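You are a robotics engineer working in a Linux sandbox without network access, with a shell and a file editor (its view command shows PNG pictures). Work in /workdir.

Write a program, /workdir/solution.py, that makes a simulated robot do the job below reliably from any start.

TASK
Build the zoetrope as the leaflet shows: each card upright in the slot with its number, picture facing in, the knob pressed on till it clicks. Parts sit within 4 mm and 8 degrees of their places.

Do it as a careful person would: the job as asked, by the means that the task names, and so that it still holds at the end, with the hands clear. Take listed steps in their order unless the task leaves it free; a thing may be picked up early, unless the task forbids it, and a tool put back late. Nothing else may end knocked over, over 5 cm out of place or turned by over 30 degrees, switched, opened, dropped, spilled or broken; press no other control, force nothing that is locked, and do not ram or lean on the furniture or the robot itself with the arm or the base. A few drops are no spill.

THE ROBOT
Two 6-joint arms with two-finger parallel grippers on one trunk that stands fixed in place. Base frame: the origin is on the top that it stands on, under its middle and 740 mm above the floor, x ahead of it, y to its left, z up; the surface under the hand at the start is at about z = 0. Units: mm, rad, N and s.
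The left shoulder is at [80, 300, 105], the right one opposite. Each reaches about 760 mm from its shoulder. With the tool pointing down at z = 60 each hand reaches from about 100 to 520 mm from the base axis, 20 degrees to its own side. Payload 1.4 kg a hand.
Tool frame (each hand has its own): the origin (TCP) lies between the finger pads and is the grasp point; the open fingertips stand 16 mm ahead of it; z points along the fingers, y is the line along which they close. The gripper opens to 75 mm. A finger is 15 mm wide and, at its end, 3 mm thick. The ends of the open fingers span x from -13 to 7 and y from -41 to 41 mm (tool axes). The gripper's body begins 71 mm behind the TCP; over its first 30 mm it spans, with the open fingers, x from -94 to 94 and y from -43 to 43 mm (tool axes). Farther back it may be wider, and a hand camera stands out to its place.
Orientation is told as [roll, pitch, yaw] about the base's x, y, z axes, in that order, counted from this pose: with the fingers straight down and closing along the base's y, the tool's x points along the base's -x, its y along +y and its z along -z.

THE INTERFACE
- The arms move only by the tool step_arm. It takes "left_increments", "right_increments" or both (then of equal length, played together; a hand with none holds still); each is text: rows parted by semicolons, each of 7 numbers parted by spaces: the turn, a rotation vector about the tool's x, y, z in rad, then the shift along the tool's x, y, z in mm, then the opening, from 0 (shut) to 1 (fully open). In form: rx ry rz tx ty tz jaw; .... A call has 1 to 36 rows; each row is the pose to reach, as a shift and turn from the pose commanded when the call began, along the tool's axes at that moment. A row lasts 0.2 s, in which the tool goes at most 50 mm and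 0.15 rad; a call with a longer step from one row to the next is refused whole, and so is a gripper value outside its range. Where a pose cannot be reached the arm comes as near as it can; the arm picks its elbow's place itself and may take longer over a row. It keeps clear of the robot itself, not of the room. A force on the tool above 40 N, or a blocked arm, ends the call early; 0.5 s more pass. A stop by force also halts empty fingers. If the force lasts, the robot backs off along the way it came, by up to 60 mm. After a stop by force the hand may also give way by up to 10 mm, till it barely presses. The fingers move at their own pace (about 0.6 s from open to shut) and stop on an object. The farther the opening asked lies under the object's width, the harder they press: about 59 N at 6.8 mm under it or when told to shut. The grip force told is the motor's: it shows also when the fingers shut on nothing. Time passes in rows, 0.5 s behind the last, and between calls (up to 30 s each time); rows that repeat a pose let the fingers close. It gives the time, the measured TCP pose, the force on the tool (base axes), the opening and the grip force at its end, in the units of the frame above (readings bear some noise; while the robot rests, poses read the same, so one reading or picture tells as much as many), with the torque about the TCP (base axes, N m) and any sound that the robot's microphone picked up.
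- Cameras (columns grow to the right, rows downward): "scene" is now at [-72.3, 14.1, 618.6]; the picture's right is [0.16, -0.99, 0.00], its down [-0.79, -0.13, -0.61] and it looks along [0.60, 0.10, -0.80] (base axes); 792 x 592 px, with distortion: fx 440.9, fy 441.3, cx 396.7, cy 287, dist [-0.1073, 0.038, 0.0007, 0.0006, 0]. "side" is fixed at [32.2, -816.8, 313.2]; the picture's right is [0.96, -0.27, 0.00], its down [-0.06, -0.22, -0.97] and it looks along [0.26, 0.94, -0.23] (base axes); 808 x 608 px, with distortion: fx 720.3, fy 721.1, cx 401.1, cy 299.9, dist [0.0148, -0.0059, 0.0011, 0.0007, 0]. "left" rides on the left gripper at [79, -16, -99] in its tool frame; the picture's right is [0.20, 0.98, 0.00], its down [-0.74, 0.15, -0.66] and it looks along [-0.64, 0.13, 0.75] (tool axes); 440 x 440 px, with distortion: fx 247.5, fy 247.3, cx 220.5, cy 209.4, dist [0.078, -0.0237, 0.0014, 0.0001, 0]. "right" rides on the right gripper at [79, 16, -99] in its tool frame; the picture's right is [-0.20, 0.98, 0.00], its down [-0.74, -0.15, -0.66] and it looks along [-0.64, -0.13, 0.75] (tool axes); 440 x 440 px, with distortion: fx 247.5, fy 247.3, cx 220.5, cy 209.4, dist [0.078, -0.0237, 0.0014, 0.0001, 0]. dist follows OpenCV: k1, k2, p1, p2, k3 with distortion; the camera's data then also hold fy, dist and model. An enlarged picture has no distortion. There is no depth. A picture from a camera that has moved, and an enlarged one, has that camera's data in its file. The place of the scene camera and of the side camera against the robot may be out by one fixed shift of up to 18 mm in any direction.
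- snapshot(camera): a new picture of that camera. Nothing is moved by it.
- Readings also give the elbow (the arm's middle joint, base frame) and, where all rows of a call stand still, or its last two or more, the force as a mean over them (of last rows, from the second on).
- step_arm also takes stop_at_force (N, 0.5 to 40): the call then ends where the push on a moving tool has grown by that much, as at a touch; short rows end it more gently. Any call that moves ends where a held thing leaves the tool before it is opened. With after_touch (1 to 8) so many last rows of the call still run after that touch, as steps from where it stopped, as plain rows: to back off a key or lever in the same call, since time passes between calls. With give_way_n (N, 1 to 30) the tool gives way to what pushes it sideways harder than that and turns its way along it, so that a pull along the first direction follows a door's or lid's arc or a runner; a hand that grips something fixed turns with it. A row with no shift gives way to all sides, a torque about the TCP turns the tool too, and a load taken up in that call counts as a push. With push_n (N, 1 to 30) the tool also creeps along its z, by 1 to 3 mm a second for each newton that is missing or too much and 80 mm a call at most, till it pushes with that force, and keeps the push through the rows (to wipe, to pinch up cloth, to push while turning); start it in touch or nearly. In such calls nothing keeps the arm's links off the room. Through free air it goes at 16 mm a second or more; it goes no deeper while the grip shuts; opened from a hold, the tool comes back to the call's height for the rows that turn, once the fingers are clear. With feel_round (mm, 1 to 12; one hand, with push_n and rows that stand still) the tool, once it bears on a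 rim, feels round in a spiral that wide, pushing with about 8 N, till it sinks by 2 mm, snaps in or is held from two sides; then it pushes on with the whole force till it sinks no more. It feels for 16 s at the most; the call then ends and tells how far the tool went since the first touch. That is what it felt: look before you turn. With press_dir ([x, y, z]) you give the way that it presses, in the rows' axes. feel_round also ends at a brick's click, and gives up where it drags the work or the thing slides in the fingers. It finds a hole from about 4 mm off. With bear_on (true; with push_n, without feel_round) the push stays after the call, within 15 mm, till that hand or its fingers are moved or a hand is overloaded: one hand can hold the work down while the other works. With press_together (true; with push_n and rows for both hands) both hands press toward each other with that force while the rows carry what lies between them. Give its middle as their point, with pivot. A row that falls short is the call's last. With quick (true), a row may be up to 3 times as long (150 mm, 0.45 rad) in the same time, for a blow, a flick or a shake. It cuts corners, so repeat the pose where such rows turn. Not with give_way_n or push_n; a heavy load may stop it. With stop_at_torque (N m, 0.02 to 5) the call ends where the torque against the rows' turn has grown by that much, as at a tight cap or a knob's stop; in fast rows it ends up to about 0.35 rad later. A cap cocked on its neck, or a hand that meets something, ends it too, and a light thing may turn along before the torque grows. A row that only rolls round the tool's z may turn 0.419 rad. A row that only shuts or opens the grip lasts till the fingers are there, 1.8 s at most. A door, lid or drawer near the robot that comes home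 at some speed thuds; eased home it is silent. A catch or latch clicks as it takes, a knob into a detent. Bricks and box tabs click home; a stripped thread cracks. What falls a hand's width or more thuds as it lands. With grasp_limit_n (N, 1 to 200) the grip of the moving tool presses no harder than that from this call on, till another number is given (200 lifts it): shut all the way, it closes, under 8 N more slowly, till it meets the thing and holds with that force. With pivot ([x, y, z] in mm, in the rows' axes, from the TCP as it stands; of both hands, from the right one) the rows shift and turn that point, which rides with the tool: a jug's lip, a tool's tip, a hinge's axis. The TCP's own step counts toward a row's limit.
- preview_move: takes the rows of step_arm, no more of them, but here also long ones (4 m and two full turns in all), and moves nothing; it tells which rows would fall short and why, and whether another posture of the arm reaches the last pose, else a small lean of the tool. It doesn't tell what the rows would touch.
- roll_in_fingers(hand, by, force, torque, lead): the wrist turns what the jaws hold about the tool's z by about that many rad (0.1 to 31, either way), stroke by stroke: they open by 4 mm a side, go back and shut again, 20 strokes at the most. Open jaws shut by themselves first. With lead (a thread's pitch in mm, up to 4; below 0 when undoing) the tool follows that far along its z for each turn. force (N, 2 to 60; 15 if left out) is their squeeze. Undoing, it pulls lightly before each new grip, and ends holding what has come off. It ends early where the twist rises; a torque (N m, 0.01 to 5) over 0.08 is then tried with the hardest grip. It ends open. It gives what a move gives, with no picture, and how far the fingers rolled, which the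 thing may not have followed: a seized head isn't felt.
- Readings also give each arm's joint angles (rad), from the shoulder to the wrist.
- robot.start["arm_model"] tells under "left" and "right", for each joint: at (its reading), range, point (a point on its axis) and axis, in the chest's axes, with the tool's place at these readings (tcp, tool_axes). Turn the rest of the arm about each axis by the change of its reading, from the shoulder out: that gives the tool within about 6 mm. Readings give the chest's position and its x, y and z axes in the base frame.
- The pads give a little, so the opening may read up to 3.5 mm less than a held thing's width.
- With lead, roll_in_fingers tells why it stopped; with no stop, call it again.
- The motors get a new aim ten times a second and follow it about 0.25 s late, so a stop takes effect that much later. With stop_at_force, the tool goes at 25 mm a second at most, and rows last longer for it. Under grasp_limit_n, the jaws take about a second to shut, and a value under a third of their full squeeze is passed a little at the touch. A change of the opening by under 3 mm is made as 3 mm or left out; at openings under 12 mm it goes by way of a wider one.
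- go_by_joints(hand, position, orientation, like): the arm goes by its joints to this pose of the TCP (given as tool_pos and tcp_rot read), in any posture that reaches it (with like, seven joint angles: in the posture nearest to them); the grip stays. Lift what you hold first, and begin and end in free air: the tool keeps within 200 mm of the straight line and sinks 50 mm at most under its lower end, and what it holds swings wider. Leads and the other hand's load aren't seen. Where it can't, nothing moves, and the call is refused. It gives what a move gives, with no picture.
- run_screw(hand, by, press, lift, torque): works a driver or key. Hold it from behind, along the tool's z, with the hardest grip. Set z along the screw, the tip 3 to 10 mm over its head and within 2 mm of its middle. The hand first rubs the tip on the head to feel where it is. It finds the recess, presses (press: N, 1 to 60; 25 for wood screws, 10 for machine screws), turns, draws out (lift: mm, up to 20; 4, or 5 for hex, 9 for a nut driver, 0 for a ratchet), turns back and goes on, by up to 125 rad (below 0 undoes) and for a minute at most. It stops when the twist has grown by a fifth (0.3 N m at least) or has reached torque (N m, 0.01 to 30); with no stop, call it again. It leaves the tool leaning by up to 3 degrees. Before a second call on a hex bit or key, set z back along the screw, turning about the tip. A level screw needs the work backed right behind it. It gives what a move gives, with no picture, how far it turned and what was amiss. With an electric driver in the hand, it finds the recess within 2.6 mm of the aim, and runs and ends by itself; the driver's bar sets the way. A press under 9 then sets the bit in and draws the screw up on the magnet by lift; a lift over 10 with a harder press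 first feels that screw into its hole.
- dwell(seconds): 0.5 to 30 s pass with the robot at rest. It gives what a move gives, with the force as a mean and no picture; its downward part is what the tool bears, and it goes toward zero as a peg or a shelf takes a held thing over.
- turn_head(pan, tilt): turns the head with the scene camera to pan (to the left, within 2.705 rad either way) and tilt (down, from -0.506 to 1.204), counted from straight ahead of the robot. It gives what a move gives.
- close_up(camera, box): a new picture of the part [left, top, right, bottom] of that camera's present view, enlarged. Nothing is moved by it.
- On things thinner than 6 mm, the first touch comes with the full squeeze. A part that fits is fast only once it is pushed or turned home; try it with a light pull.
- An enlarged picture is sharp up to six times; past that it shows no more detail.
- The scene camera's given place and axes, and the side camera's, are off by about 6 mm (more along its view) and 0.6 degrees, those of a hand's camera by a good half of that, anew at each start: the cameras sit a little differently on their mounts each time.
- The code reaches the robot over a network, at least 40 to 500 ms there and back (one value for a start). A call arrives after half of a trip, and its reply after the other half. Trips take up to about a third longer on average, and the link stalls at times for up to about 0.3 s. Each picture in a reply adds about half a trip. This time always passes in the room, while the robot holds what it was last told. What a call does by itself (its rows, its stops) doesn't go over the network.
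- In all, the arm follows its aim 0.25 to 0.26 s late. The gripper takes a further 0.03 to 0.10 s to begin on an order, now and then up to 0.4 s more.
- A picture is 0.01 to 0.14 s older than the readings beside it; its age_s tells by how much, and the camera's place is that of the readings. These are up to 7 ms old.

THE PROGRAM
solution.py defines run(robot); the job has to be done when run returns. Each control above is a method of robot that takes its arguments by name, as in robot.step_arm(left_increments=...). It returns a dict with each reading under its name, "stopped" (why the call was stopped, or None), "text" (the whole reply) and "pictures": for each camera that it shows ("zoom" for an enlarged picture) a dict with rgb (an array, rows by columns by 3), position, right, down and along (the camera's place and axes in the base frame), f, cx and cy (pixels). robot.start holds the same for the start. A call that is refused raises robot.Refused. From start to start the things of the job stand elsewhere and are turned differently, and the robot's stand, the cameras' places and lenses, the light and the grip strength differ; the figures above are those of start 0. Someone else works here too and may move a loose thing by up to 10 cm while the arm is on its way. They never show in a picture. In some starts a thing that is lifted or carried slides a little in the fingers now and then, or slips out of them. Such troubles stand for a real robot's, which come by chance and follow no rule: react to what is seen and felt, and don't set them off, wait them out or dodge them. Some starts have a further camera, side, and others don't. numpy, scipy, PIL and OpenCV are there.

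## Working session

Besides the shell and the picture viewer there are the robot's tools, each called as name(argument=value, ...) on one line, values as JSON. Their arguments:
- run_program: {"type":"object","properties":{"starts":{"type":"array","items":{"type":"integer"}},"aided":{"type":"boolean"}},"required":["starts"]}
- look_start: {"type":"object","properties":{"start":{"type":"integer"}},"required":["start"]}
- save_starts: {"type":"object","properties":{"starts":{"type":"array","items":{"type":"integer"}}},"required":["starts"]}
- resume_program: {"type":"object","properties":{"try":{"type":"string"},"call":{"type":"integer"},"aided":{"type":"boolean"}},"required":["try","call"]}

Start 0 reads:
time_s: 0.0
left_tool_pos: [399.7, 296.1, 124.6]
left_tcp_rot: [-0.009, -0.007, 0.009]
left_ft_force: [-0.4, -0.7, -0.1]
left_wrist_torque: [0.02, -0.02, -0.02]
left_width: 75.2
left_grasp_force: 0.1
left_joint angles: [0.005, 0.431, 0.0, 1.299, 1.403, 1.562, 0.012]
left_elbow: [189.9, 299.0, 345.0]
right_tool_pos: [399.1, -296.9, 130.6]
right_tcp_rot: [0.007, -0.007, -0.007]
right_ft_force: [-0.6, 0.3, 0.3]
right_wrist_torque: [0.01, -0.04, -0.01]
right_width: 75.2
right_grasp_force: 0.1
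right_joint angles: [0.005, 0.433, 0.0, 1.274, 1.429, 1.564, 0.01]
right_elbow: [190.8, -299.0, 345.0]
chest position: [-0.2, -0.0, 104.8]
chest axes: [[1.0, 0.0, 0.0], [0.0, 1.0, 0.0], [0.0, 0.0, 1.0]]
head pan, tilt: [0.159, 0.92]
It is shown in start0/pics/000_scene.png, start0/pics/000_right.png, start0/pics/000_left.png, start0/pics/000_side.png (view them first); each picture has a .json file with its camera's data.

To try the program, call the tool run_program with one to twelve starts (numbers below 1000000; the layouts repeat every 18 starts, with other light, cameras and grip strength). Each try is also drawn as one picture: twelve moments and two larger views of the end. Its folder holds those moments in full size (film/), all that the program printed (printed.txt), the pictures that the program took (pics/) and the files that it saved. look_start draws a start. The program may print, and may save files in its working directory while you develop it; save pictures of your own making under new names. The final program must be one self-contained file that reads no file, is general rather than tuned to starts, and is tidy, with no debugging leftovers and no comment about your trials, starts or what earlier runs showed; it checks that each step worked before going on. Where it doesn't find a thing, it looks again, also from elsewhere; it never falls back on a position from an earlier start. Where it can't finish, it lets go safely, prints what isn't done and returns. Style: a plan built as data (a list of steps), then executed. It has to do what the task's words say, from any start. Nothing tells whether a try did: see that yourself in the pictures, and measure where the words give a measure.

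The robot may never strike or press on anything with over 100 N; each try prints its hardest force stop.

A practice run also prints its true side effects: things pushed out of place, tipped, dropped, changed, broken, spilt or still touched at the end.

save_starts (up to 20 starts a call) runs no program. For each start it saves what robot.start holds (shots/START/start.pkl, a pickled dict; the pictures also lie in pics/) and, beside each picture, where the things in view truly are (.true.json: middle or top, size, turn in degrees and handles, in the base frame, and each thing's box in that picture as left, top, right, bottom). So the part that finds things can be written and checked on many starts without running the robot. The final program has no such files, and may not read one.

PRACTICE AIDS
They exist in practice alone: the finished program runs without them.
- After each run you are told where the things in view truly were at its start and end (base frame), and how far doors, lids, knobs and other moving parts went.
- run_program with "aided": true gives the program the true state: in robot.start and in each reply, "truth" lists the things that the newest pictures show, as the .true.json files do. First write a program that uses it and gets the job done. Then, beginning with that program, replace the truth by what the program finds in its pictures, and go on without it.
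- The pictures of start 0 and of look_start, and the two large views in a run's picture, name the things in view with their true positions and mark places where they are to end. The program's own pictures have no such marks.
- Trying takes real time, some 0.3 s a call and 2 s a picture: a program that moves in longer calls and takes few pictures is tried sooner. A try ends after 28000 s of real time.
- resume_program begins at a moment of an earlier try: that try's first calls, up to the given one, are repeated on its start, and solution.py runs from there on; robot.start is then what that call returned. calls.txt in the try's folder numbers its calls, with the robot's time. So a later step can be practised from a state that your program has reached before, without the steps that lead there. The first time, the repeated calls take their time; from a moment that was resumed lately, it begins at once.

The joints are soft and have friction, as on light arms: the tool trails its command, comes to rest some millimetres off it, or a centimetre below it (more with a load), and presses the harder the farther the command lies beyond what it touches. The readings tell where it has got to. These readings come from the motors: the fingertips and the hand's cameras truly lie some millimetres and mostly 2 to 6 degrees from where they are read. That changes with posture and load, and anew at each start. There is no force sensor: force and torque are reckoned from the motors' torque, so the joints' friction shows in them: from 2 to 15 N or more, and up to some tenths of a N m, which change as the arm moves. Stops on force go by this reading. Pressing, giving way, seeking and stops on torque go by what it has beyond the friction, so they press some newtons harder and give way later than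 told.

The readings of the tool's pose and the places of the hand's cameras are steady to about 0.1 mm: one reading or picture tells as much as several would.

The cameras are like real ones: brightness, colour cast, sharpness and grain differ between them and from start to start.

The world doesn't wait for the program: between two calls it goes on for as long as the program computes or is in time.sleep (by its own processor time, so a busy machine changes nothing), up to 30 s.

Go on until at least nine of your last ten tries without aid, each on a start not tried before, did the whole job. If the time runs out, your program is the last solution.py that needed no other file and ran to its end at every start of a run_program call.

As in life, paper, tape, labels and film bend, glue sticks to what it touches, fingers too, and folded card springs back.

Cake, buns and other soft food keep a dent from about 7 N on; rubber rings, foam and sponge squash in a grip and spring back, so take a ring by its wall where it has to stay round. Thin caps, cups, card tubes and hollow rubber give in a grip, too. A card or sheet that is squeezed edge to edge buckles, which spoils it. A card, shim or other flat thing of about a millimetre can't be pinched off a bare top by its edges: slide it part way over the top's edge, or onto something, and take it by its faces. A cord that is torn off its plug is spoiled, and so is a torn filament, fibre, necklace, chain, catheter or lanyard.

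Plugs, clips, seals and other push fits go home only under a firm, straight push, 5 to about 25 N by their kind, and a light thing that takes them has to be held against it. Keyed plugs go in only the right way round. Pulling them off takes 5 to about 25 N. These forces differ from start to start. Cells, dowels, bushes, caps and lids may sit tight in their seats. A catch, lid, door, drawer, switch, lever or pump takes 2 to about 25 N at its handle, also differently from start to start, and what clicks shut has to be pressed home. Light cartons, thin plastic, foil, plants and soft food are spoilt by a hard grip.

```bash
cd /workdir; ls -laR . | head -50; nproc; free -g; python3 -c "import cv2, scipy, numpy; print(cv2.__version__, scipy.__version__, numpy.__version__)"
```

```text
.:
total 16
drwxr-xr-x  4 agent agent 4096 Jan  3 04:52 .
drwxr-xr-x 22 root  root  4096 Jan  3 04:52 ..
drwxr-xr-x  2 agent agent 4096 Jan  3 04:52 pics
drwxr-xr-x  3 agent agent 4096 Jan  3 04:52 start0

./pics:
total 8
drwxr-xr-x 2 agent agent 4096 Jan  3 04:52 .
drwxr-xr-x 4 agent agent 4096 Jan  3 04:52 ..

./start0:
total 12
drwxr-xr-x 3 agent agent 4096 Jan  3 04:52 .
drwxr-xr-x 4 agent agent 4096 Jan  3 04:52 ..
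drwxr-xr-x 2 agent agent 4096 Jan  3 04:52 pics

./start0/pics:
total 1776
drwxr-xr-x 2 agent agent   4096 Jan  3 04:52 .
drwxr-xr-x 3 agent agent   4096 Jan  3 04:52 ..
-rw-r--r-- 1 agent agent    273 Jan  1  1970 000_left.json
-rw-r--r-- 1 agent agent 206749 Jan  1  1970 000_left.png
-rw-r--r-- 1 agent agent    273 Jan  1  1970 000_right.json
-rw-r--r-- 1 agent agent 273863 Jan  1  1970 000_right.png
-rw-r--r-- 1 agent agent    269 Jan  1  1970 000_scene.json
-rw-r--r-- 1 agent agent 565084 Jan  1  1970 000_scene.png
-rw-r--r-- 1 agent agent    270 Jan  1  1970 000_side.json
-rw-r--r-- 1 agent agent 741842 Jan  1  1970 000_side.png
2
               total        used        free      shared  buff/cache   available
Mem:               3           0           3           0           0           3
Swap:              0           0           0
4.12.0 1.16.1 2.3.5
```

View /workdir/start0/pics/000_scene.png

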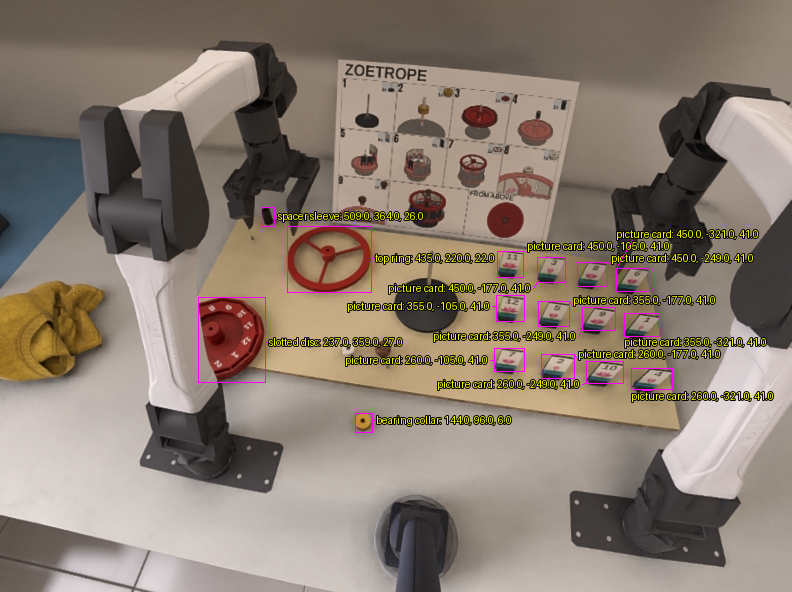

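View /workdir/start0/pics/000_right.png

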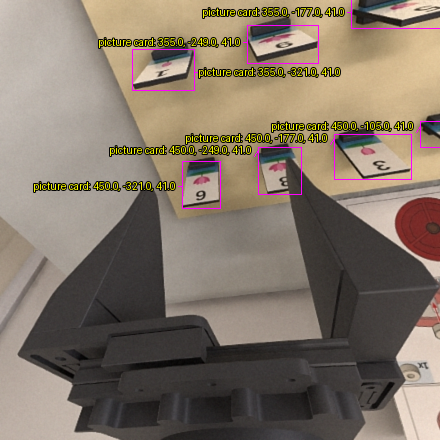

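View /workdir/start0/pics/000_left.png

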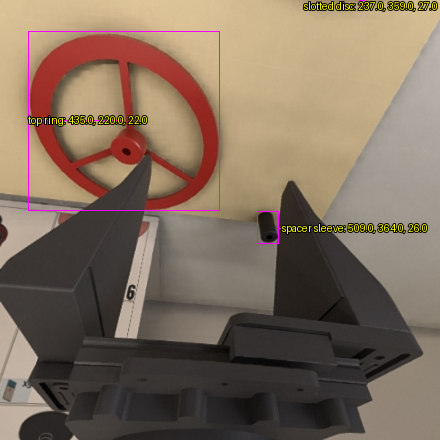

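View /workdir/start0/pics/000_side.png

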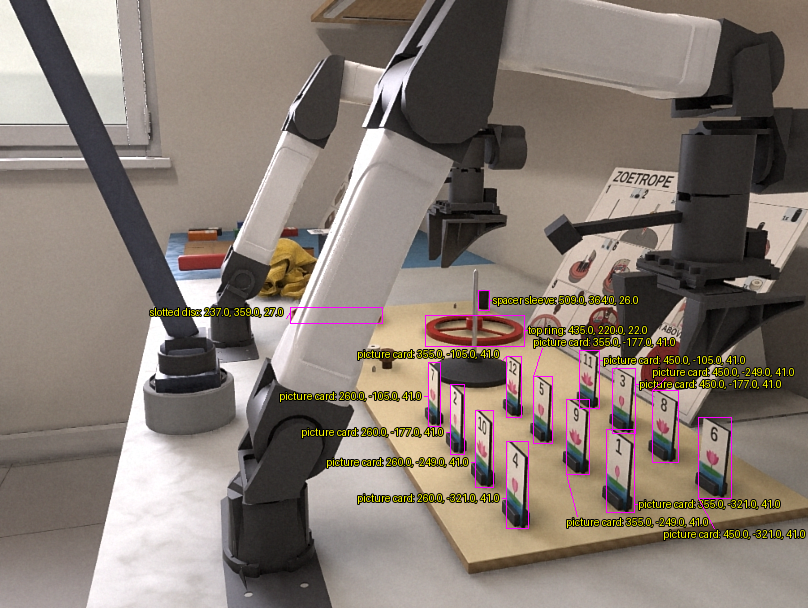

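save_starts(starts=[0,1,2,3,4,5,6,7,8,9,10,11,12,13,14,15,16,17])

```text
shots/0: start.pkl, pics/000_scene.true.json, pics/000_right.true.json, pics/000_left.true.json, pics/000_side.true.json
shots/1: start.pkl, pics/000_scene.true.json, pics/000_right.true.json, pics/000_left.true.json, pics/000_side.true.json
shots/2: start.pkl, pics/000_scene.true.json, pics/000_right.true.json, pics/000_left.true.json, pics/000_side.true.json
shots/3: start.pkl, pics/000_scene.true.json, pics/000_right.true.json, pics/000_left.true.json, pics/000_side.true.json
shots/4: start.pkl, pics/000_scene.true.json, pics/000_right.true.json, pics/000_left.true.json, pics/000_side.true.json
shots/5: start.pkl, pics/000_scene.true.json, pics/000_right.true.json, pics/000_left.true.json, pics/000_side.true.json
shots/6: start.pkl, pics/000_scene.true.json, pics/000_right.true.json, pics/000_left.true.json, pics/000_side.true.json
shots/7: start.pkl, pics/000_scene.true.json, pics/000_right.true.json, pics/000_left.true.json, pics/000_side.true.json
shots/8: start.pkl, pics/000_scene.true.json, pics/000_right.true.json, pics/000_left.true.json, pics/000_side.true.json
shots/9: start.pkl, pics/000_scene.true.json, pics/000_right.true.json, pics/000_left.true.json, pics/000_side.true.json
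shots/10: start.pkl, pics/000_scene.true.json, pics/000_right.true.json, pics/000_left.true.json, pics/000_side.true.json
shots/11: start.pkl, pics/000_scene.true.json, pics/000_right.true.json, pics/000_left.true.json, pics/000_side.true.json
shots/12: start.pkl, pics/000_scene.true.json, pics/000_right.true.json, pics/000_left.true.json, pics/000_side.true.json
shots/13: start.pkl, pics/000_scene.true.json, pics/000_right.true.json, pics/000_left.true.json, pics/000_side.true.json
shots/14: start.pkl, pics/000_scene.true.json, pics/000_right.true.json, pics/000_left.true.json, pics/000_side.true.json
shots/15: start.pkl, pics/000_scene.true.json, pics/000_right.true.json, pics/000_left.true.json, pics/000_side.true.json
shots/16: start.pkl, pics/000_scene.true.json, pics/000_right.true.json, pics/000_left.true.json, pics/000_side.true.json
shots/17: start.pkl, pics/000_scene.true.json, pics/000_right.true.json, pics/000_left.true.json, pics/000_side.true.json
```

```bash
cd /workdir; cat start0/pics/*.json; ls -R shots | head -40
```

```text
{"position": [319.9, 279.6, 223.2], "right": [-0.2108, 0.9775, -0.0104], "down": [0.7331, 0.1652, 0.6598], "along": [0.6467, 0.1314, -0.7513], "f": 247.5, "cx": 220.5, "cy": 209.4, "fy": 247.3, "dist": [0.078, -0.0237, 0.0014, 0.0001, 0], "model": "radial", "age_s": 0.053}{"position": [319.4, -280.0, 229.8], "right": [0.2087, 0.9779, 0.0067], "down": [0.7343, -0.1613, 0.6595], "along": [0.646, -0.1326, -0.7517], "f": 247.5, "cx": 220.5, "cy": 209.4, "fy": 247.3, "dist": [0.078, -0.0237, 0.0014, 0.0001, 0], "model": "radial", "age_s": 0.039}{"position": [-72.3, 14.1, 618.6], "right": [0.1583, -0.9874, 0.0], "down": [-0.7857, -0.126, -0.6057], "along": [0.598, 0.0959, -0.7957], "f": 440.9, "cx": 396.7, "cy": 287.0, "fy": 441.3, "dist":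 [-0.1073, 0.038, 0.0007, 0.0006, 0], "model": "radial", "age_s": 0.027}{"position": [32.2, -816.8, 313.2], "right": [0.9642, -0.2653, 0.0], "down": [-0.06, -0.2179, -0.9741], "along": [0.2585, 0.9392, -0.226], "f": 720.3, "cx": 401.1, "cy": 299.9, "fy": 721.1, "dist": [0.0148, -0.0059, 0.0011, 0.0007, 0], "model": "radial", "age_s": 0.059}shots:
0
1
10
11
12
13
14
15
16
17
2
3
4
5
6
7
8
9

shots/0:
pics
start.pkl

shots/0/pics:
000_left.json
000_left.png
000_left.true.json
000_right.json
000_right.png
000_right.true.json
000_scene.json
000_scene.png
000_scene.true.json
000_side.json
000_side.png
000_side.true.json

shots/1:
pics
```

```bash
cd /workdir; cat shots/0/pics/000_scene.true.json; echo; python3 -c "
import pickle
d=pickle.load(open('shots/0/start.pkl','rb'))
for k,v in d.items():
    if k=='pictures':
        for c,p in v.items(): print(c,{a:(b.shape if a=='rgb' else b) for a,b in p.items()})
    else: print(k,repr(v))
"
```

```text
{"time_s": 0.0, "things": [{"name": "bearing collar", "centre": [144.0, 96.0, 6.0], "size": [24.0, 24.0, 12.0], "yaw": -127.0, "tilt": 0, "foot_top_z": [0.0, 12.0], "box": [355, 413, 372, 432]}, {"name": "slotted disc", "centre": [237.0, 359.0, 27.0], "size": [155.0, 155.0, 34.0], "yaw": 148.0, "tilt": 0, "foot_top_z": [10.0, 44.0], "box": [198, 297, 265, 382]}, {"name": "spacer sleeve", "centre": [509.0, 364.0, 26.0], "size": [18.0, 18.0, 33.0], "yaw": 141.0, "tilt": 0, "foot_top_z": [10.0, 43.0], "box": [261, 207, 274, 226]}, {"name": "picture card", "centre": [260.0, -105.0, 41.0], "size": [32.0, 3.0, 62.0], "yaw": -90.0, "tilt": 0, "foot_top_z": [10.0, 72.0], "box": [494, 348, 524, 371]}, {"name": "picture card", "centre": [260.0, -177.0, 41.0], "size": [32.0, 3.0, 62.0], "yaw": -90.0, "tilt": 0, "foot_top_z": [10.0, 72.0], "box":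 [541, 354, 574, 378]}, {"name": "picture card", "centre": [260.0, -249.0, 41.0], "size": [32.0, 3.0, 62.0], "yaw": -90.0, "tilt": 0, "foot_top_z": [10.0, 72.0], "box": [586, 361, 623, 383]}, {"name": "picture card", "centre": [260.0, -321.0, 41.0], "size": [32.0, 3.0, 62.0], "yaw": -90.0, "tilt": 0, "foot_top_z": [10.0, 72.0], "box": [631, 368, 672, 389]}, {"name": "picture card", "centre": [355.0, -105.0, 41.0], "size": [32.0, 3.0, 62.0], "yaw": -90.0, "tilt": 0, "foot_top_z": [10.0, 72.0], "box": [496, 295, 524, 321]}, {"name": "picture card", "centre": [355.0, -177.0, 41.0], "size": [32.0, 3.0, 62.0], "yaw": -90.0, "tilt": 0, "foot_top_z": [10.0, 72.0], "box": [538, 301, 569, 326]}, {"name": "picture card", "centre": [355.0, -249.0, 41.0], "size": [32.0, 3.0, 62.0], "yaw": -90.0, "tilt": 0, "foot_top_z": [10.0, 72.0], "box": [582, 307, 615, 330]}, {"name": "picture card", "centre": [355.0, -321.0, 41.0], "size": [32.0, 3.0, 62.0], "yaw": -90.0, "tilt": 0, "foot_top_z": [10.0, 72.0], "box": [624, 313, 659, 336]}, {"name": "picture card", "centre": [450.0, -105.0, 41.0], "size": [32.0, 3.0, 62.0], "yaw": -90.0, "tilt": 0, "foot_top_z": [10.0, 72.0], "box": [497, 251, 523, 277]}, {"name": "picture card", "centre": [450.0, -177.0, 41.0], "size": [32.0, 3.0, 62.0], "yaw": -90.0, "tilt": 0, "foot_top_z": [10.0, 72.0], "box": [537, 257, 565, 282]}, {"name": "picture card", "centre": [450.0, -249.0, 41.0], "size": [32.0, 3.0, 62.0], "yaw": -90.0, "tilt": 0, "foot_top_z": [10.0, 72.0], "box": [577, 262, 607, 286]}, {"name": "picture card", "centre": [450.0, -321.0, 41.0], "size": [32.0, 3.0, 62.0], "yaw": -90.0, "tilt": 0, "foot_top_z": [10.0, 72.0], "box": [616, 268, 649, 291]}, {"name": "top ring", "centre": [435.0, 220.0, 22.0], "size": [156.0, 156.0, 24.0], "yaw": -90.0,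 "tilt": 0, "foot_top_z": [10.0, 34.0], "box": [287, 226, 371, 292]}]}
stopped None
text 'time_s: 0.0\nleft_tool_pos: [399.7, 296.1, 124.6]\nleft_tcp_rot: [-0.009, -0.007, 0.009]\nleft_ft_force: [-0.4, -0.7, -0.1]\nleft_wrist_torque: [0.02, -0.02, -0.02]\nleft_width: 75.2\nleft_grasp_force: 0.1\nleft_joint angles: [0.005, 0.431, 0.0, 1.299, 1.403, 1.562, 0.012]\nleft_elbow: [189.9, 299.0, 345.0]\nright_tool_pos: [399.1, -296.9, 130.6]\nright_tcp_rot: [0.007, -0.007, -0.007]\nright_ft_force: [-0.6, 0.3, 0.3]\nright_wrist_torque: [0.01, -0.04, -0.01]\nright_width: 75.2\nright_grasp_force: 0.1\nright_joint angles: [0.005, 0.433, 0.0, 1.274, 1.429, 1.564, 0.01]\nright_elbow: [190.8, -299.0, 345.0]\nchest position: [-0.2, -0.0, 104.8]\nchest axes: [[1.0, 0.0, 0.0], [0.0, 1.0, 0.0], [0.0, 0.0, 1.0]]\nhead pan, tilt: [0.159, 0.92]'
time_s 0.0
left_tool_pos [399.7, 296.1, 124.6]
left_tcp_rot [-0.009, -0.007, 0.009]
left_ft_force [-0.4, -0.7, -0.1]
left_wrist_torque [0.02, -0.02, -0.02]
left_width 75.2
left_grasp_force 0.1
left_joint angles [0.005, 0.431, 0.0, 1.299, 1.403, 1.562, 0.012]
left_elbow [189.9, 299.0, 345.0]
right_tool_pos [399.1, -296.9, 130.6]
right_tcp_rot [0.007, -0.007, -0.007]
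right_ft_force [-0.6, 0.3, 0.3]
right_wrist_torque [0.01, -0.04, -0.01]
right_width 75.2
right_grasp_force 0.1
right_joint angles [0.005, 0.433, 0.0, 1.274, 1.429, 1.564, 0.01]
right_elbow [190.8, -299.0, 345.0]
chest position [-0.2, -0.0, 104.8]
chest axes [[1.0, 0.0, 0.0], [0.0, 1.0, 0.0], [0.0, 0.0, 1.0]]
head pan, tilt [0.159, 0.92]
scene {'position': array([-72.3,  14.1, 618.6]), 'right': array([ 0.1583, -0.9874,  0.    ]), 'down': array([-0.7857, -0.126 , -0.6057]), 'along': array([ 0.598 ,  0.0959, -0.7957]), 'f': 440.9, 'cx': 396.7, 'cy': 287.0, 'fy': 441.3, 'dist': array([-0.1073,  0.038 ,  0.0007,  0.0006,  0.    ]), 'model': 'radial', 'age_s': 0.027, 'rgb': (592, 792, 3)}
right {'position': array([ 319.4, -280. ,  229.8]), 'right': array([0.2087, 0.9779, 0.0067]), 'down': array([ 0.7343, -0.1613,  0.6595]), 'along': array([ 0.646 , -0.1326, -0.7517]), 'f': 247.5, 'cx': 220.5, 'cy': 209.4, 'fy': 247.3, 'dist': array([ 0.078 , -0.0237,  0.0014,  0.0001,  0.    ]), 'model': 'radial', 'age_s': 0.039, 'rgb': (440, 440, 3)}
left {'position': array([319.9, 279.6, 223.2]), 'right': array([-0.2108,  0.9775, -0.0104]), 'down': array([0.7331, 0.1652, 0.6598]), 'along': array([ 0.6467,  0.1314, -0.7513]), 'f': 247.5, 'cx': 220.5, 'cy': 209.4, 'fy': 247.3, 'dist': array([ 0.078 , -0.0237,  0.0014,  0.0001,  0.    ]), 'model': 'radial', 'age_s': 0.053, 'rgb': (440, 440, 3)}
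side {'position': array([  32.2, -816.8,  313.2]), 'right': array([ 0.9642, -0.2653,  0.    ]), 'down': array([-0.06  , -0.2179, -0.9741]), 'along': array([ 0.2585,  0.9392, -0.226 ]), 'f': 720.3, 'cx': 401.1, 'cy': 299.9, 'fy': 721.1, 'dist': array([ 0.0148, -0.0059,  0.0011,  0.0007,  0.    ]), 'model': 'radial', 'age_s': 0.059, 'rgb': (608, 808, 3)}
arm_model {'left': {'at': [0.00489, 0.4311, 0.0, 1.29887, 1.40412, 1.56207, 0.01292], 'range': [[-2.58309, 3.01942], [-1.53589, 2.05949], [0.0, 0.0], [0.03491, 3.05433], [-1.53589, 1.53589], [0.03491, 3.10669], [-2.05949, 2.05949]], 'point': [[60.0, 300.0, -40.9], [80.0, 299.9, 0.0], [80.0, 299.9, 0.0], [190.3, 299.3, 239.9], [441.7, 298.1, 260.3], [481.8, 297.9, 186.6], [442.6, 297.8, 151.0]], 'axis': [[0.0, 0.0, -1.0], [0.0049, 1.0, 0.0], [0.0, 0.0, 0.0], [0.0049, 1.0, 0.0], [0.0049, 1.0, 0.0], [1.0, -0.0049, 0.0076], [-0.0076, 0.0088, 0.9999]], 'slides': [False, False, False, False, False, False, False], 'tcp': [399.6, 296.3, 19.7], 'tool_axes': [[-0.9999, -0.008, -0.0075], [-0.008, 0.9999, -0.0089], [0.0076, -0.0088, -0.9999]]}, 'right': {'at': [0.00471, 0.43232, 0.0, 1.27322, 1.42925, 1.56451, 0.01082], 'range': [[-2.58309, 3.01942], [-1.53589, 2.05949], [0.0, 0.0], [0.03491, 3.05433], [-1.53589, 1.53589], [0.03491, 3.10669], [-2.05949, 2.05949]], 'point': [[60.0, -300.0, -40.9], [80.0, -299.9, 0.0], [80.0, -299.9, 0.0], [190.6, -299.4, 239.7], [441.5, -298.2, 266.3], [481.5, -298.0, 192.5], [442.2, -298.0, 157.0]], 'axis': [[0.0, 0.0, 1.0], [-0.0047, 1.0, 0.0], [0.0, 0.0, 0.0], [-0.0047, 1.0, 0.0], [-0.0047, 1.0, 0.0], [-1.0, -0.0047, -0.0067], [0.0067, 0.0063, -1.0]], 'slides': [False, False, False, False, False, False, False], 'tcp': [399.1, -296.9, 25.7], 'tool_axes': [[-1.0, 0.0061, -0.0067], [0.0061, 1.0, 0.0063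], [0.0067, 0.0063, -1.0]]}}
```

```bash
cd /workdir; mkdir -p v; python3 -c "
import cv2,numpy as np
for g in range(3):
    ims=[cv2.resize(cv2.imread(f'shots/{i}/pics/000_scene.png'),(660,493),interpolation=cv2.INTER_AREA) for i in range(g*6,g*6+6)]
    cv2.imwrite(f'v/m{g}.jpg',np.vstack([np.hstack(ims[:3]),np.hstack(ims[3:])]))
for i in range(18):
    print(i,[cv2.imread(f'shots/{i}/pics/000_{c}.png').shape for c in ['scene','left','side']])
"
```

```text
0 [(592, 792, 3), (440, 440, 3), (608, 808, 3)]
1 [(592, 792, 3), (440, 440, 3), (608, 808, 3)]
2 [(592, 792, 3), (440, 440, 3), (608, 808, 3)]
3 [(592, 792, 3), (440, 440, 3), (608, 808, 3)]
4 [(592, 792, 3), (440, 440, 3), (608, 808, 3)]
5 [(592, 792, 3), (440, 440, 3), (608, 808, 3)]
6 [(592, 792, 3), (440, 440, 3), (608, 808, 3)]
7 [(592, 792, 3), (440, 440, 3), (608, 808, 3)]
8 [(592, 792, 3), (440, 440, 3), (608, 808, 3)]
9 [(592, 792, 3), (440, 440, 3), (608, 808, 3)]
10 [(592, 792, 3), (440, 440, 3), (608, 808, 3)]
11 [(592, 792, 3), (440, 440, 3), (608, 808, 3)]
12 [(592, 792, 3), (440, 440, 3), (608, 808, 3)]
13 [(592, 792, 3), (440, 440, 3), (608, 808, 3)]
14 [(592, 792, 3), (440, 440, 3), (608, 808, 3)]
15 [(592, 792, 3), (440, 440, 3), (608, 808, 3)]
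16 [(592, 792, 3), (440, 440, 3), (608, 808, 3)]
17 [(592, 792, 3), (440, 440, 3), (608, 808, 3)]
```

View /workdir/v/m0.jpg

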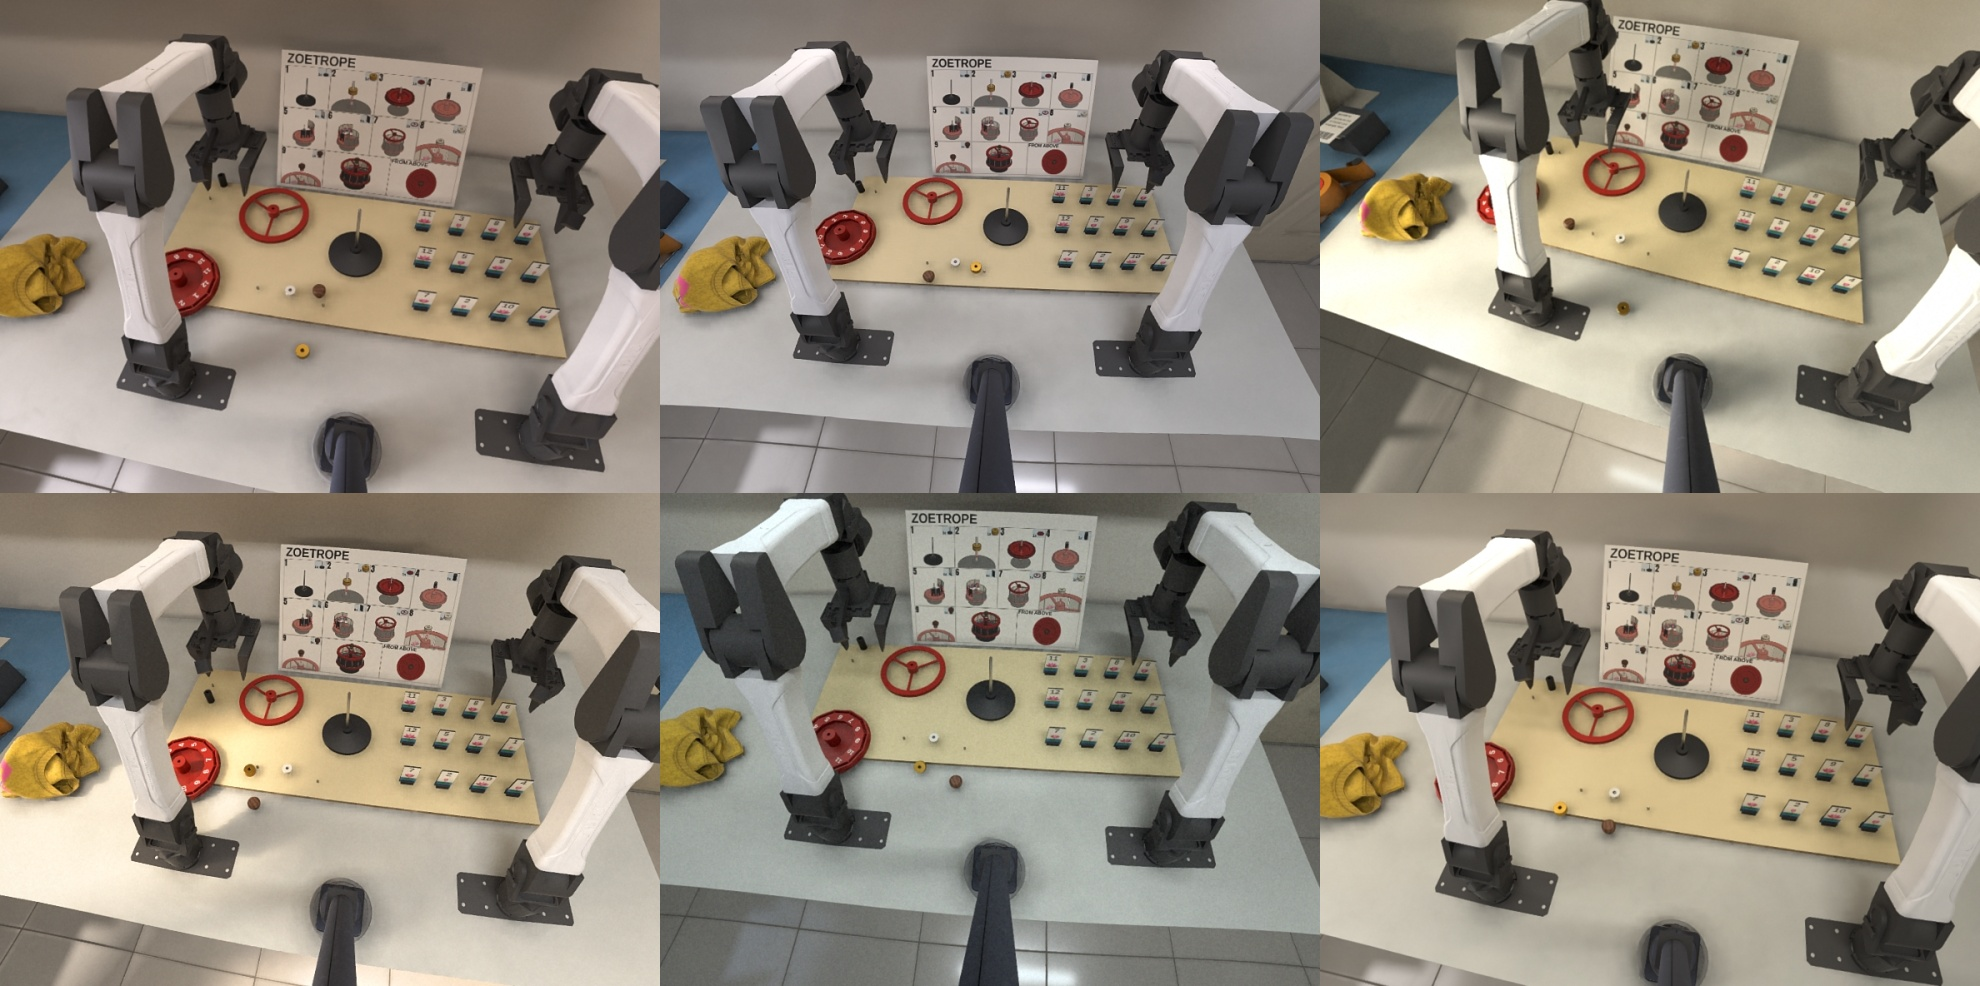

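View /workdir/v/m1.jpg

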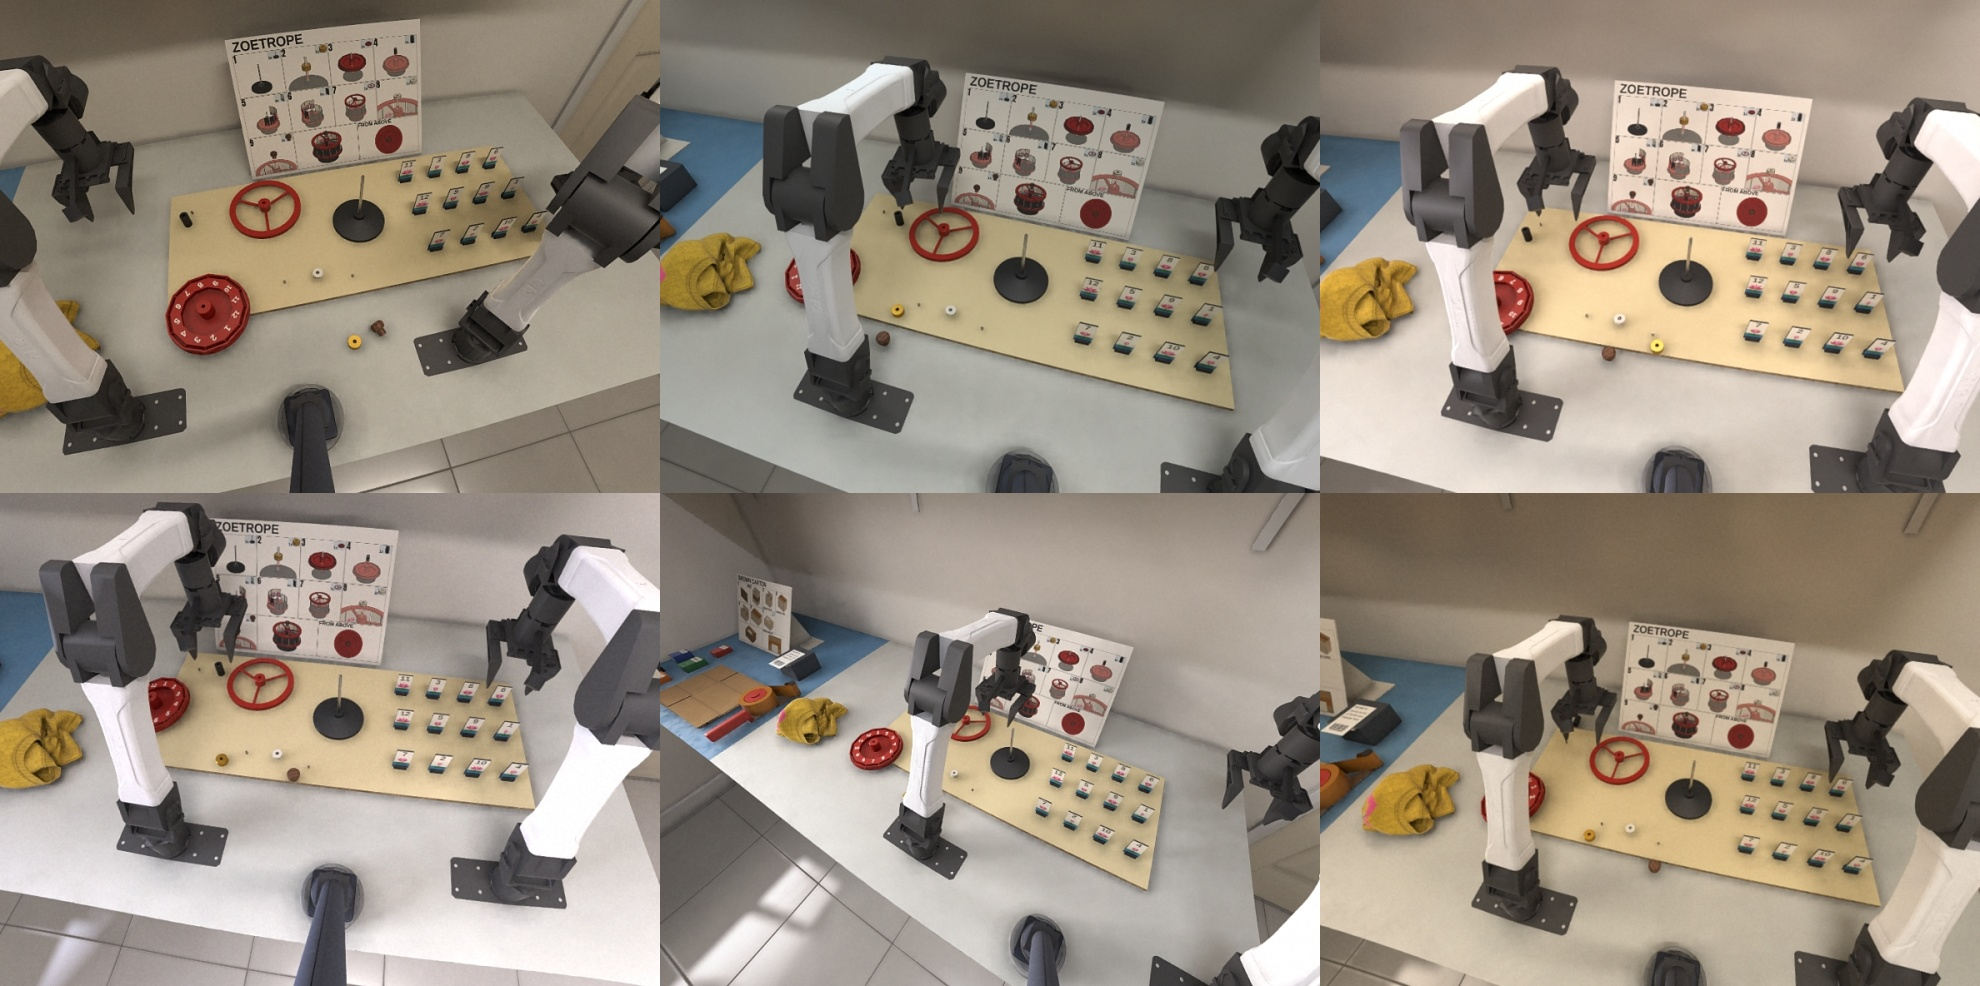

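View /workdir/v/m2.jpg

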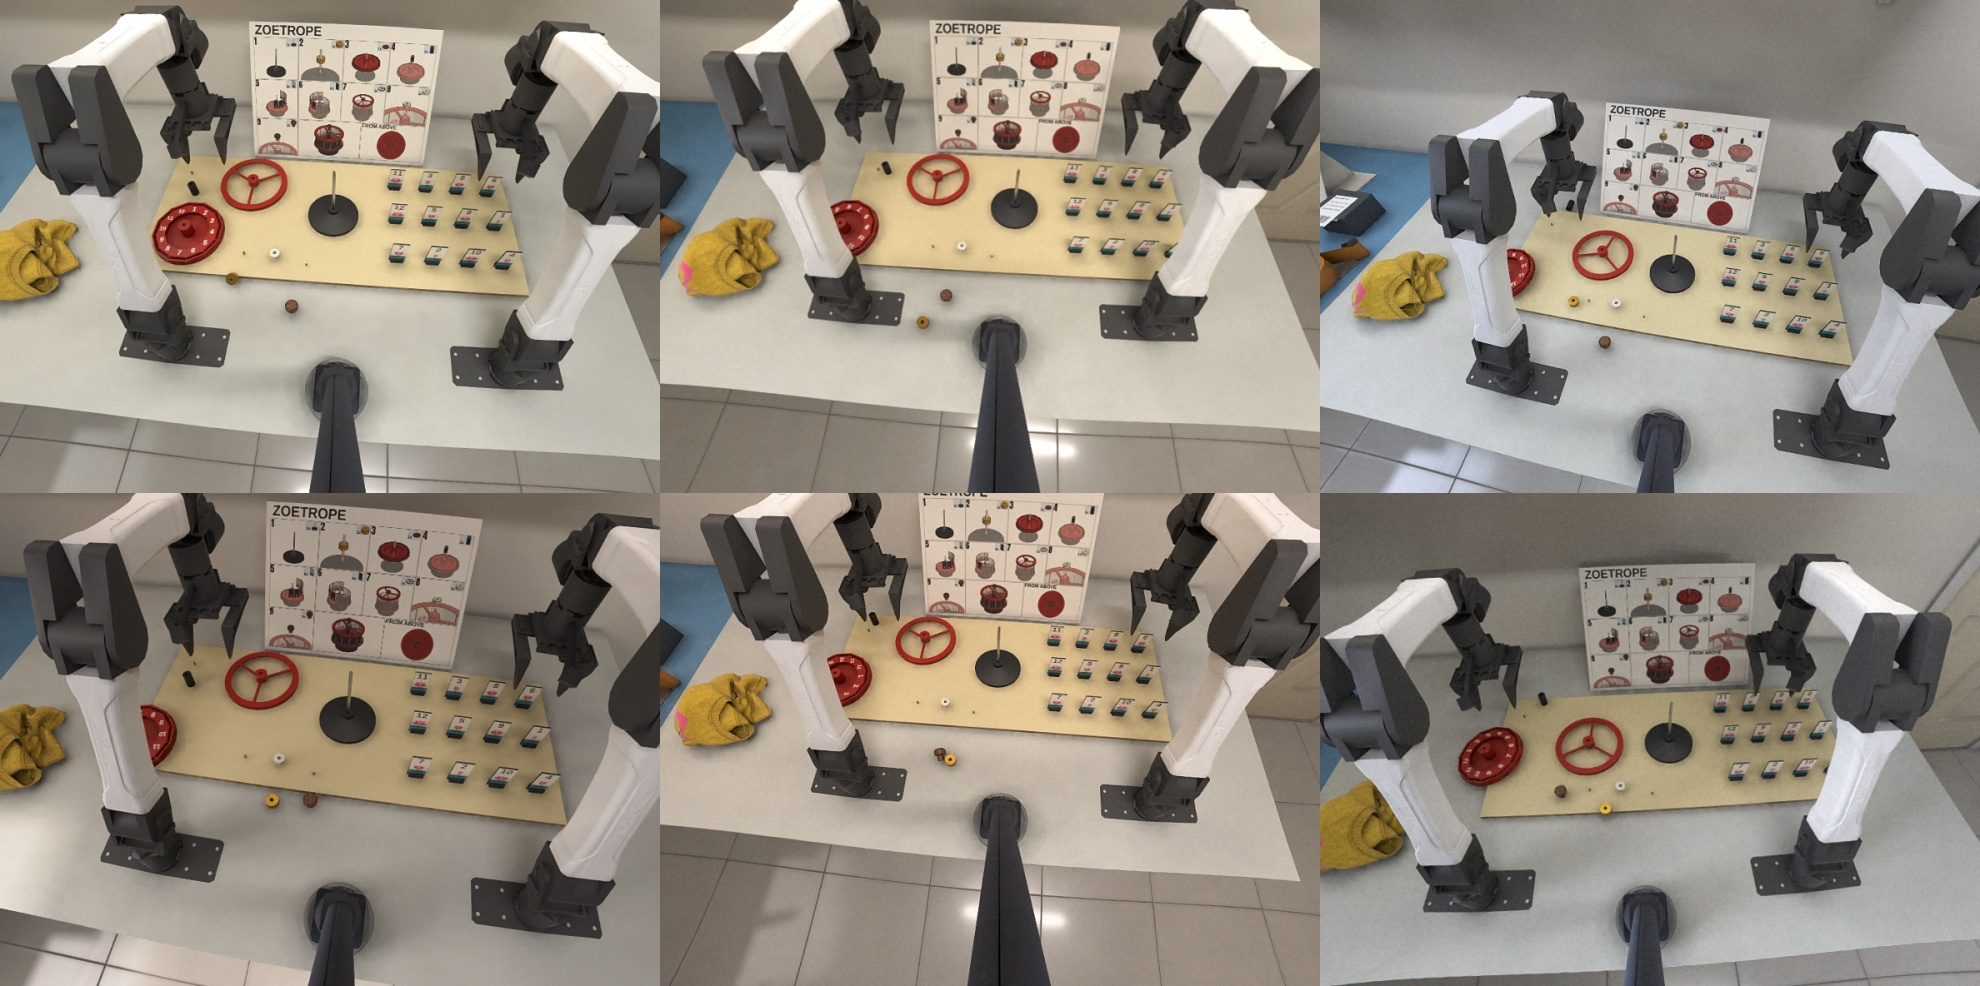

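```bash
cd /workdir; python3 -c "
import json,glob
for i in range(18):
    seen={}
    for f in glob.glob(f'shots/{i}/pics/*.true.json'):
        for t in json.load(open(f))['things']:
            seen[(t['name'],tuple(t['centre']))]=t
    print('---',i)
    cards=[]
    for k,t in sorted(seen.items()):
        if t['name']=='picture card': cards.append((*map(int,t['centre'][:2]),int(t['yaw'])))
        else: print(t['name'],t['centre'],t['size'],t['yaw'],t['tilt'],{a:b for a,b in t.items() if a not in ('name','centre','size','yaw','tilt','box','foot_top_z')})
    print(len(cards),cards[0],cards[-1],set(c[2] for c in cards))
"
```

```text
--- 0
bearing collar [144.0, 96.0, 6.0] [24.0, 24.0, 12.0] -127.0 0 {}
slotted disc [237.0, 359.0, 27.0] [155.0, 155.0, 34.0] 148.0 0 {}
spacer sleeve [509.0, 364.0, 26.0] [18.0, 18.0, 33.0] 141.0 0 {}
top ring [435.0, 220.0, 22.0] [156.0, 156.0, 24.0] -90.0 0 {}
12 (260, -321, -90) (450, -105, -90) {-90}
--- 1
bearing collar [242.0, 44.0, 16.0] [24.0, 24.0, 12.0] 61.0 0 {}
slotted disc [312.0, 370.0, 27.0] [155.0, 155.0, 34.0] -18.0 0 {}
spacer sleeve [464.0, 371.0, 26.0] [18.0, 18.0, 33.0] 66.0 0 {}
top ring [435.0, 170.0, 22.0] [156.0, 156.0, 24.0] -90.0 0 {}
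12 (260, -371, -90) (450, -155, -90) {-90}
--- 2
bearing collar [109.0, 139.0, 6.0] [24.0, 24.0, 12.0] 141.0 0 {}
slotted disc [289.0, 490.0, 26.0] [155.0, 155.0, 34.0] 124.0 7 {}
spacer sleeve [457.0, 456.0, 26.0] [18.0, 18.0, 33.0] -105.0 0 {}
top ring [435.0, 270.0, 22.0] [156.0, 156.0, 24.0] -90.0 0 {}
12 (260, -271, -90) (450, -55, -90) {-90}
--- 3
bearing collar [238.0, 218.0, 16.0] [24.0, 24.0, 12.0] 71.0 0 {}
slotted disc [223.0, 360.0, 27.0] [155.0, 155.0, 34.0] 25.0 0 {}
spacer sleeve [413.0, 368.0, 26.0] [18.0, 18.0, 33.0] -174.0 0 {}
top ring [435.0, 220.0, 22.0] [156.0, 156.0, 24.0] -90.0 0 {}
12 (260, -321, -90) (450, -105, -90) {-90}
--- 4
bearing collar [189.0, 160.0, 11.0] [24.0, 24.0, 12.0] 60.0 28 {}
slotted disc [232.0, 353.0, 27.0] [155.0, 155.0, 34.0] 60.0 0 {}
spacer sleeve [507.0, 365.0, 26.0] [18.0, 18.0, 33.0] 132.0 0 {}
top ring [435.0, 220.0, 22.0] [156.0, 156.0, 24.0] -90.0 0 {}
12 (260, -321, -90) (450, -105, -90) {-90}
--- 5
bearing collar [204.0, 230.0, 16.0] [24.0, 24.0, 12.0] 178.0 0 {}
slotted disc [242.0, 418.0, 27.0] [155.0, 155.0, 34.0] 13.0 0 {}
spacer sleeve [498.0, 348.0, 26.0] [18.0, 18.0, 33.0] 100.0 0 {}
top ring [435.0, 220.0, 22.0] [156.0, 156.0, 24.0] -90.0 0 {}
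12 (260, -321, -90) (450, -105, -90) {-90}
--- 6
bearing collar [110.0, -97.0, 6.0] [24.0, 24.0, 12.0] -166.0 0 {}
slotted disc [217.0, 152.0, 27.0] [155.0, 155.0, 34.0] 130.0 0 {}
spacer sleeve [432.0, 189.0, 26.0] [18.0, 18.0, 33.0] 111.0 0 {}
top ring [435.0, 20.0, 22.0] [156.0, 156.0, 24.0] -90.0 0 {}
12 (260, -521, -90) (450, -305, -90) {-90}
--- 7
bearing collar [225.0, 287.0, 16.0] [24.0, 24.0, 12.0] 0.0 0 {}
slotted disc [266.0, 476.0, 27.0] [155.0, 155.0, 34.0] 38.0 0 {}
spacer sleeve [439.0, 379.0, 26.0] [18.0, 18.0, 33.0] 90.0 0 {}
top ring [435.0, 270.0, 22.0] [156.0, 156.0, 24.0] -90.0 0 {}
12 (260, -271, -90) (450, -55, -90) {-90}
--- 8
bearing collar [211.0, 63.0, 16.0] [24.0, 24.0, 12.0] 43.0 0 {}
slotted disc [240.0, 392.0, 27.0] [155.0, 155.0, 34.0] 68.0 0 {}
spacer sleeve [415.0, 392.0, 26.0] [18.0, 18.0, 33.0] -122.0 0 {}
top ring [435.0, 220.0, 22.0] [156.0, 156.0, 24.0] -90.0 0 {}
12 (260, -321, -90) (450, -105, -90) {-90}
--- 9
bearing collar [225.0, 249.0, 16.0] [24.0, 24.0, 12.0] 12.0 0 {}
slotted disc [344.0, 443.0, 26.0] [155.0, 155.0, 34.0] -93.0 7 {}
spacer sleeve [456.0, 323.0, 26.0] [18.0, 18.0, 33.0] 98.0 0 {}
top ring [435.0, 220.0, 22.0] [156.0, 156.0, 24.0] -90.0 0 {}
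12 (260, -321, -90) (450, -105, -90) {-90}
--- 10
bearing collar [139.0, 412.0, 6.0] [24.0, 24.0, 12.0] 115.0 0 {}
slotted disc [216.0, 593.0, 27.0] [155.0, 155.0, 34.0] -53.0 0 {}
spacer sleeve [493.0, 554.0, 26.0] [18.0, 18.0, 33.0] -36.0 0 {}
top ring [435.0, 420.0, 22.0] [156.0, 156.0, 24.0] -90.0 0 {}
12 (260, -121, -90) (450, 95, -90) {-90}
--- 11
bearing collar [216.0, 221.0, 16.0] [24.0, 24.0, 12.0] 16.0 0 {}
slotted disc [261.0, 432.0, 27.0] [155.0, 155.0, 34.0] -144.0 8 {}
spacer sleeve [550.0, 387.0, 9.0] [18.0, 18.0, 33.0] 96.0 90 {}
top ring [435.0, 220.0, 22.0] [156.0, 156.0, 24.0] -90.0 0 {}
12 (260, -321, -90) (450, -105, -90) {-90}
--- 12
bearing collar [192.0, 217.0, 12.0] [24.0, 24.0, 12.0] 28.0 37 {}
slotted disc [290.0, 335.0, 27.0] [155.0, 155.0, 34.0] -90.0 0 {}
spacer sleeve [401.0, 354.0, 26.0] [18.0, 18.0, 33.0] 116.0 0 {}
top ring [435.0, 220.0, 22.0] [156.0, 156.0, 24.0] -90.0 0 {}
12 (260, -321, -90) (450, -105, -90) {-90}
--- 13
bearing collar [35.0, 153.0, 6.0] [24.0, 24.0, 12.0] -59.0 0 {}
slotted disc [231.0, 365.0, 27.0] [155.0, 155.0, 34.0] 63.0 0 {}
spacer sleeve [403.0, 302.0, 26.0] [18.0, 18.0, 33.0] 20.0 0 {}
top ring [385.0, 170.0, 22.0] [156.0, 156.0, 24.0] -90.0 0 {}
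12 (210, -371, -90) (400, -155, -90) {-90}
--- 14
bearing collar [239.0, 237.0, 16.0] [24.0, 24.0, 12.0] -25.0 0 {}
slotted disc [278.0, 433.0, 27.0] [155.0, 155.0, 34.0] 117.0 7 {}
spacer sleeve [546.0, 359.0, 9.0] [18.0, 18.0, 33.0] -86.0 90 {}
top ring [385.0, 210.0, 22.0] [156.0, 156.0, 24.0] 78.0 0 {}
12 (260, -321, -90) (450, -105, -90) {-90}
--- 15
bearing collar [175.0, 138.0, 6.0] [24.0, 24.0, 12.0] 46.0 0 {}
slotted disc [255.0, 425.0, 27.0] [155.0, 155.0, 34.0] 103.0 0 {}
spacer sleeve [404.0, 368.0, 26.0] [18.0, 18.0, 33.0] -40.0 0 {}
top ring [435.0, 220.0, 22.0] [156.0, 156.0, 24.0] -90.0 0 {}
12 (260, -321, -90) (450, -105, -90) {-90}
--- 16
bearing collar [120.0, 112.0, 6.0] [24.0, 24.0, 12.0] -113.0 0 {}
slotted disc [298.0, 408.0, 27.0] [155.0, 155.0, 34.0] -172.0 0 {}
spacer sleeve [489.0, 369.0, 26.0] [18.0, 18.0, 33.0] -54.0 0 {}
top ring [435.0, 220.0, 22.0] [156.0, 156.0, 24.0] -90.0 0 {}
12 (260, -321, -90) (450, -105, -90) {-90}
--- 17
bearing collar [203.0, 70.0, 16.0] [24.0, 24.0, 12.0] 95.0 0 {}
slotted disc [348.0, 341.0, 26.0] [155.0, 155.0, 34.0] -15.0 7 {}
spacer sleeve [503.0, 236.0, 26.0] [18.0, 18.0, 33.0] -41.0 0 {}
top ring [363.0, 111.0, 22.0] [156.0, 156.0, 24.0] 85.0 0 {}
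12 (260, -421, -90) (450, -205, -90) {-90}
```

```bash
cd /workdir; cat > solution.py <<'E'
import pickle, time
def run(robot):
    print([m for m in dir(robot)])
    out=[]
    for cam,box in [("scene",[325,50,590,250]),("scene",[335,75,465,175]),("scene",[445,80,575,180]),("scene",[330,140,460,240]),("scene",[440,145,570,245]),("scene",[300,320,432,440]),("scene",[370,240,490,345]),("scene",[280,215,390,300]),("scene",[180,290,290,390]),("side",[350,250,540,400]),("side",[410,340,570,460])]:
        t=time.time()
        r=robot.close_up(camera=cam,box=box)
        z=r['pictures']['zoom']
        print({k:(v.shape if k=='rgb' else v) for k,v in z.items()}, time.time()-t)
        print(r['text'], list(r.keys()))
    print(r.get('truth'))
    print(robot.start.get('truth'))
    r=robot.step_arm(left_increments="0 0 0 0 0 -20 1")
    print(r['text'], list(r.keys()), list(r['pictures'].keys()))
    r=robot.preview_move(left_increments="0 0 0 0 0 -20 1;0 0 0 -400 0 -20 1")
    print(r['text'], list(r.keys()))
    r=robot.dwell(seconds=0.5)
    print(r['text'], list(r.keys()))
    r=robot.snapshot(camera='left')
    print(r['text'], list(r.keys()))
    r=robot.turn_head(pan=0,tilt=0.9)
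    print(r['text'], list(r.keys()), list(r['pictures'].keys()))
E
```

```text
(no output)
```

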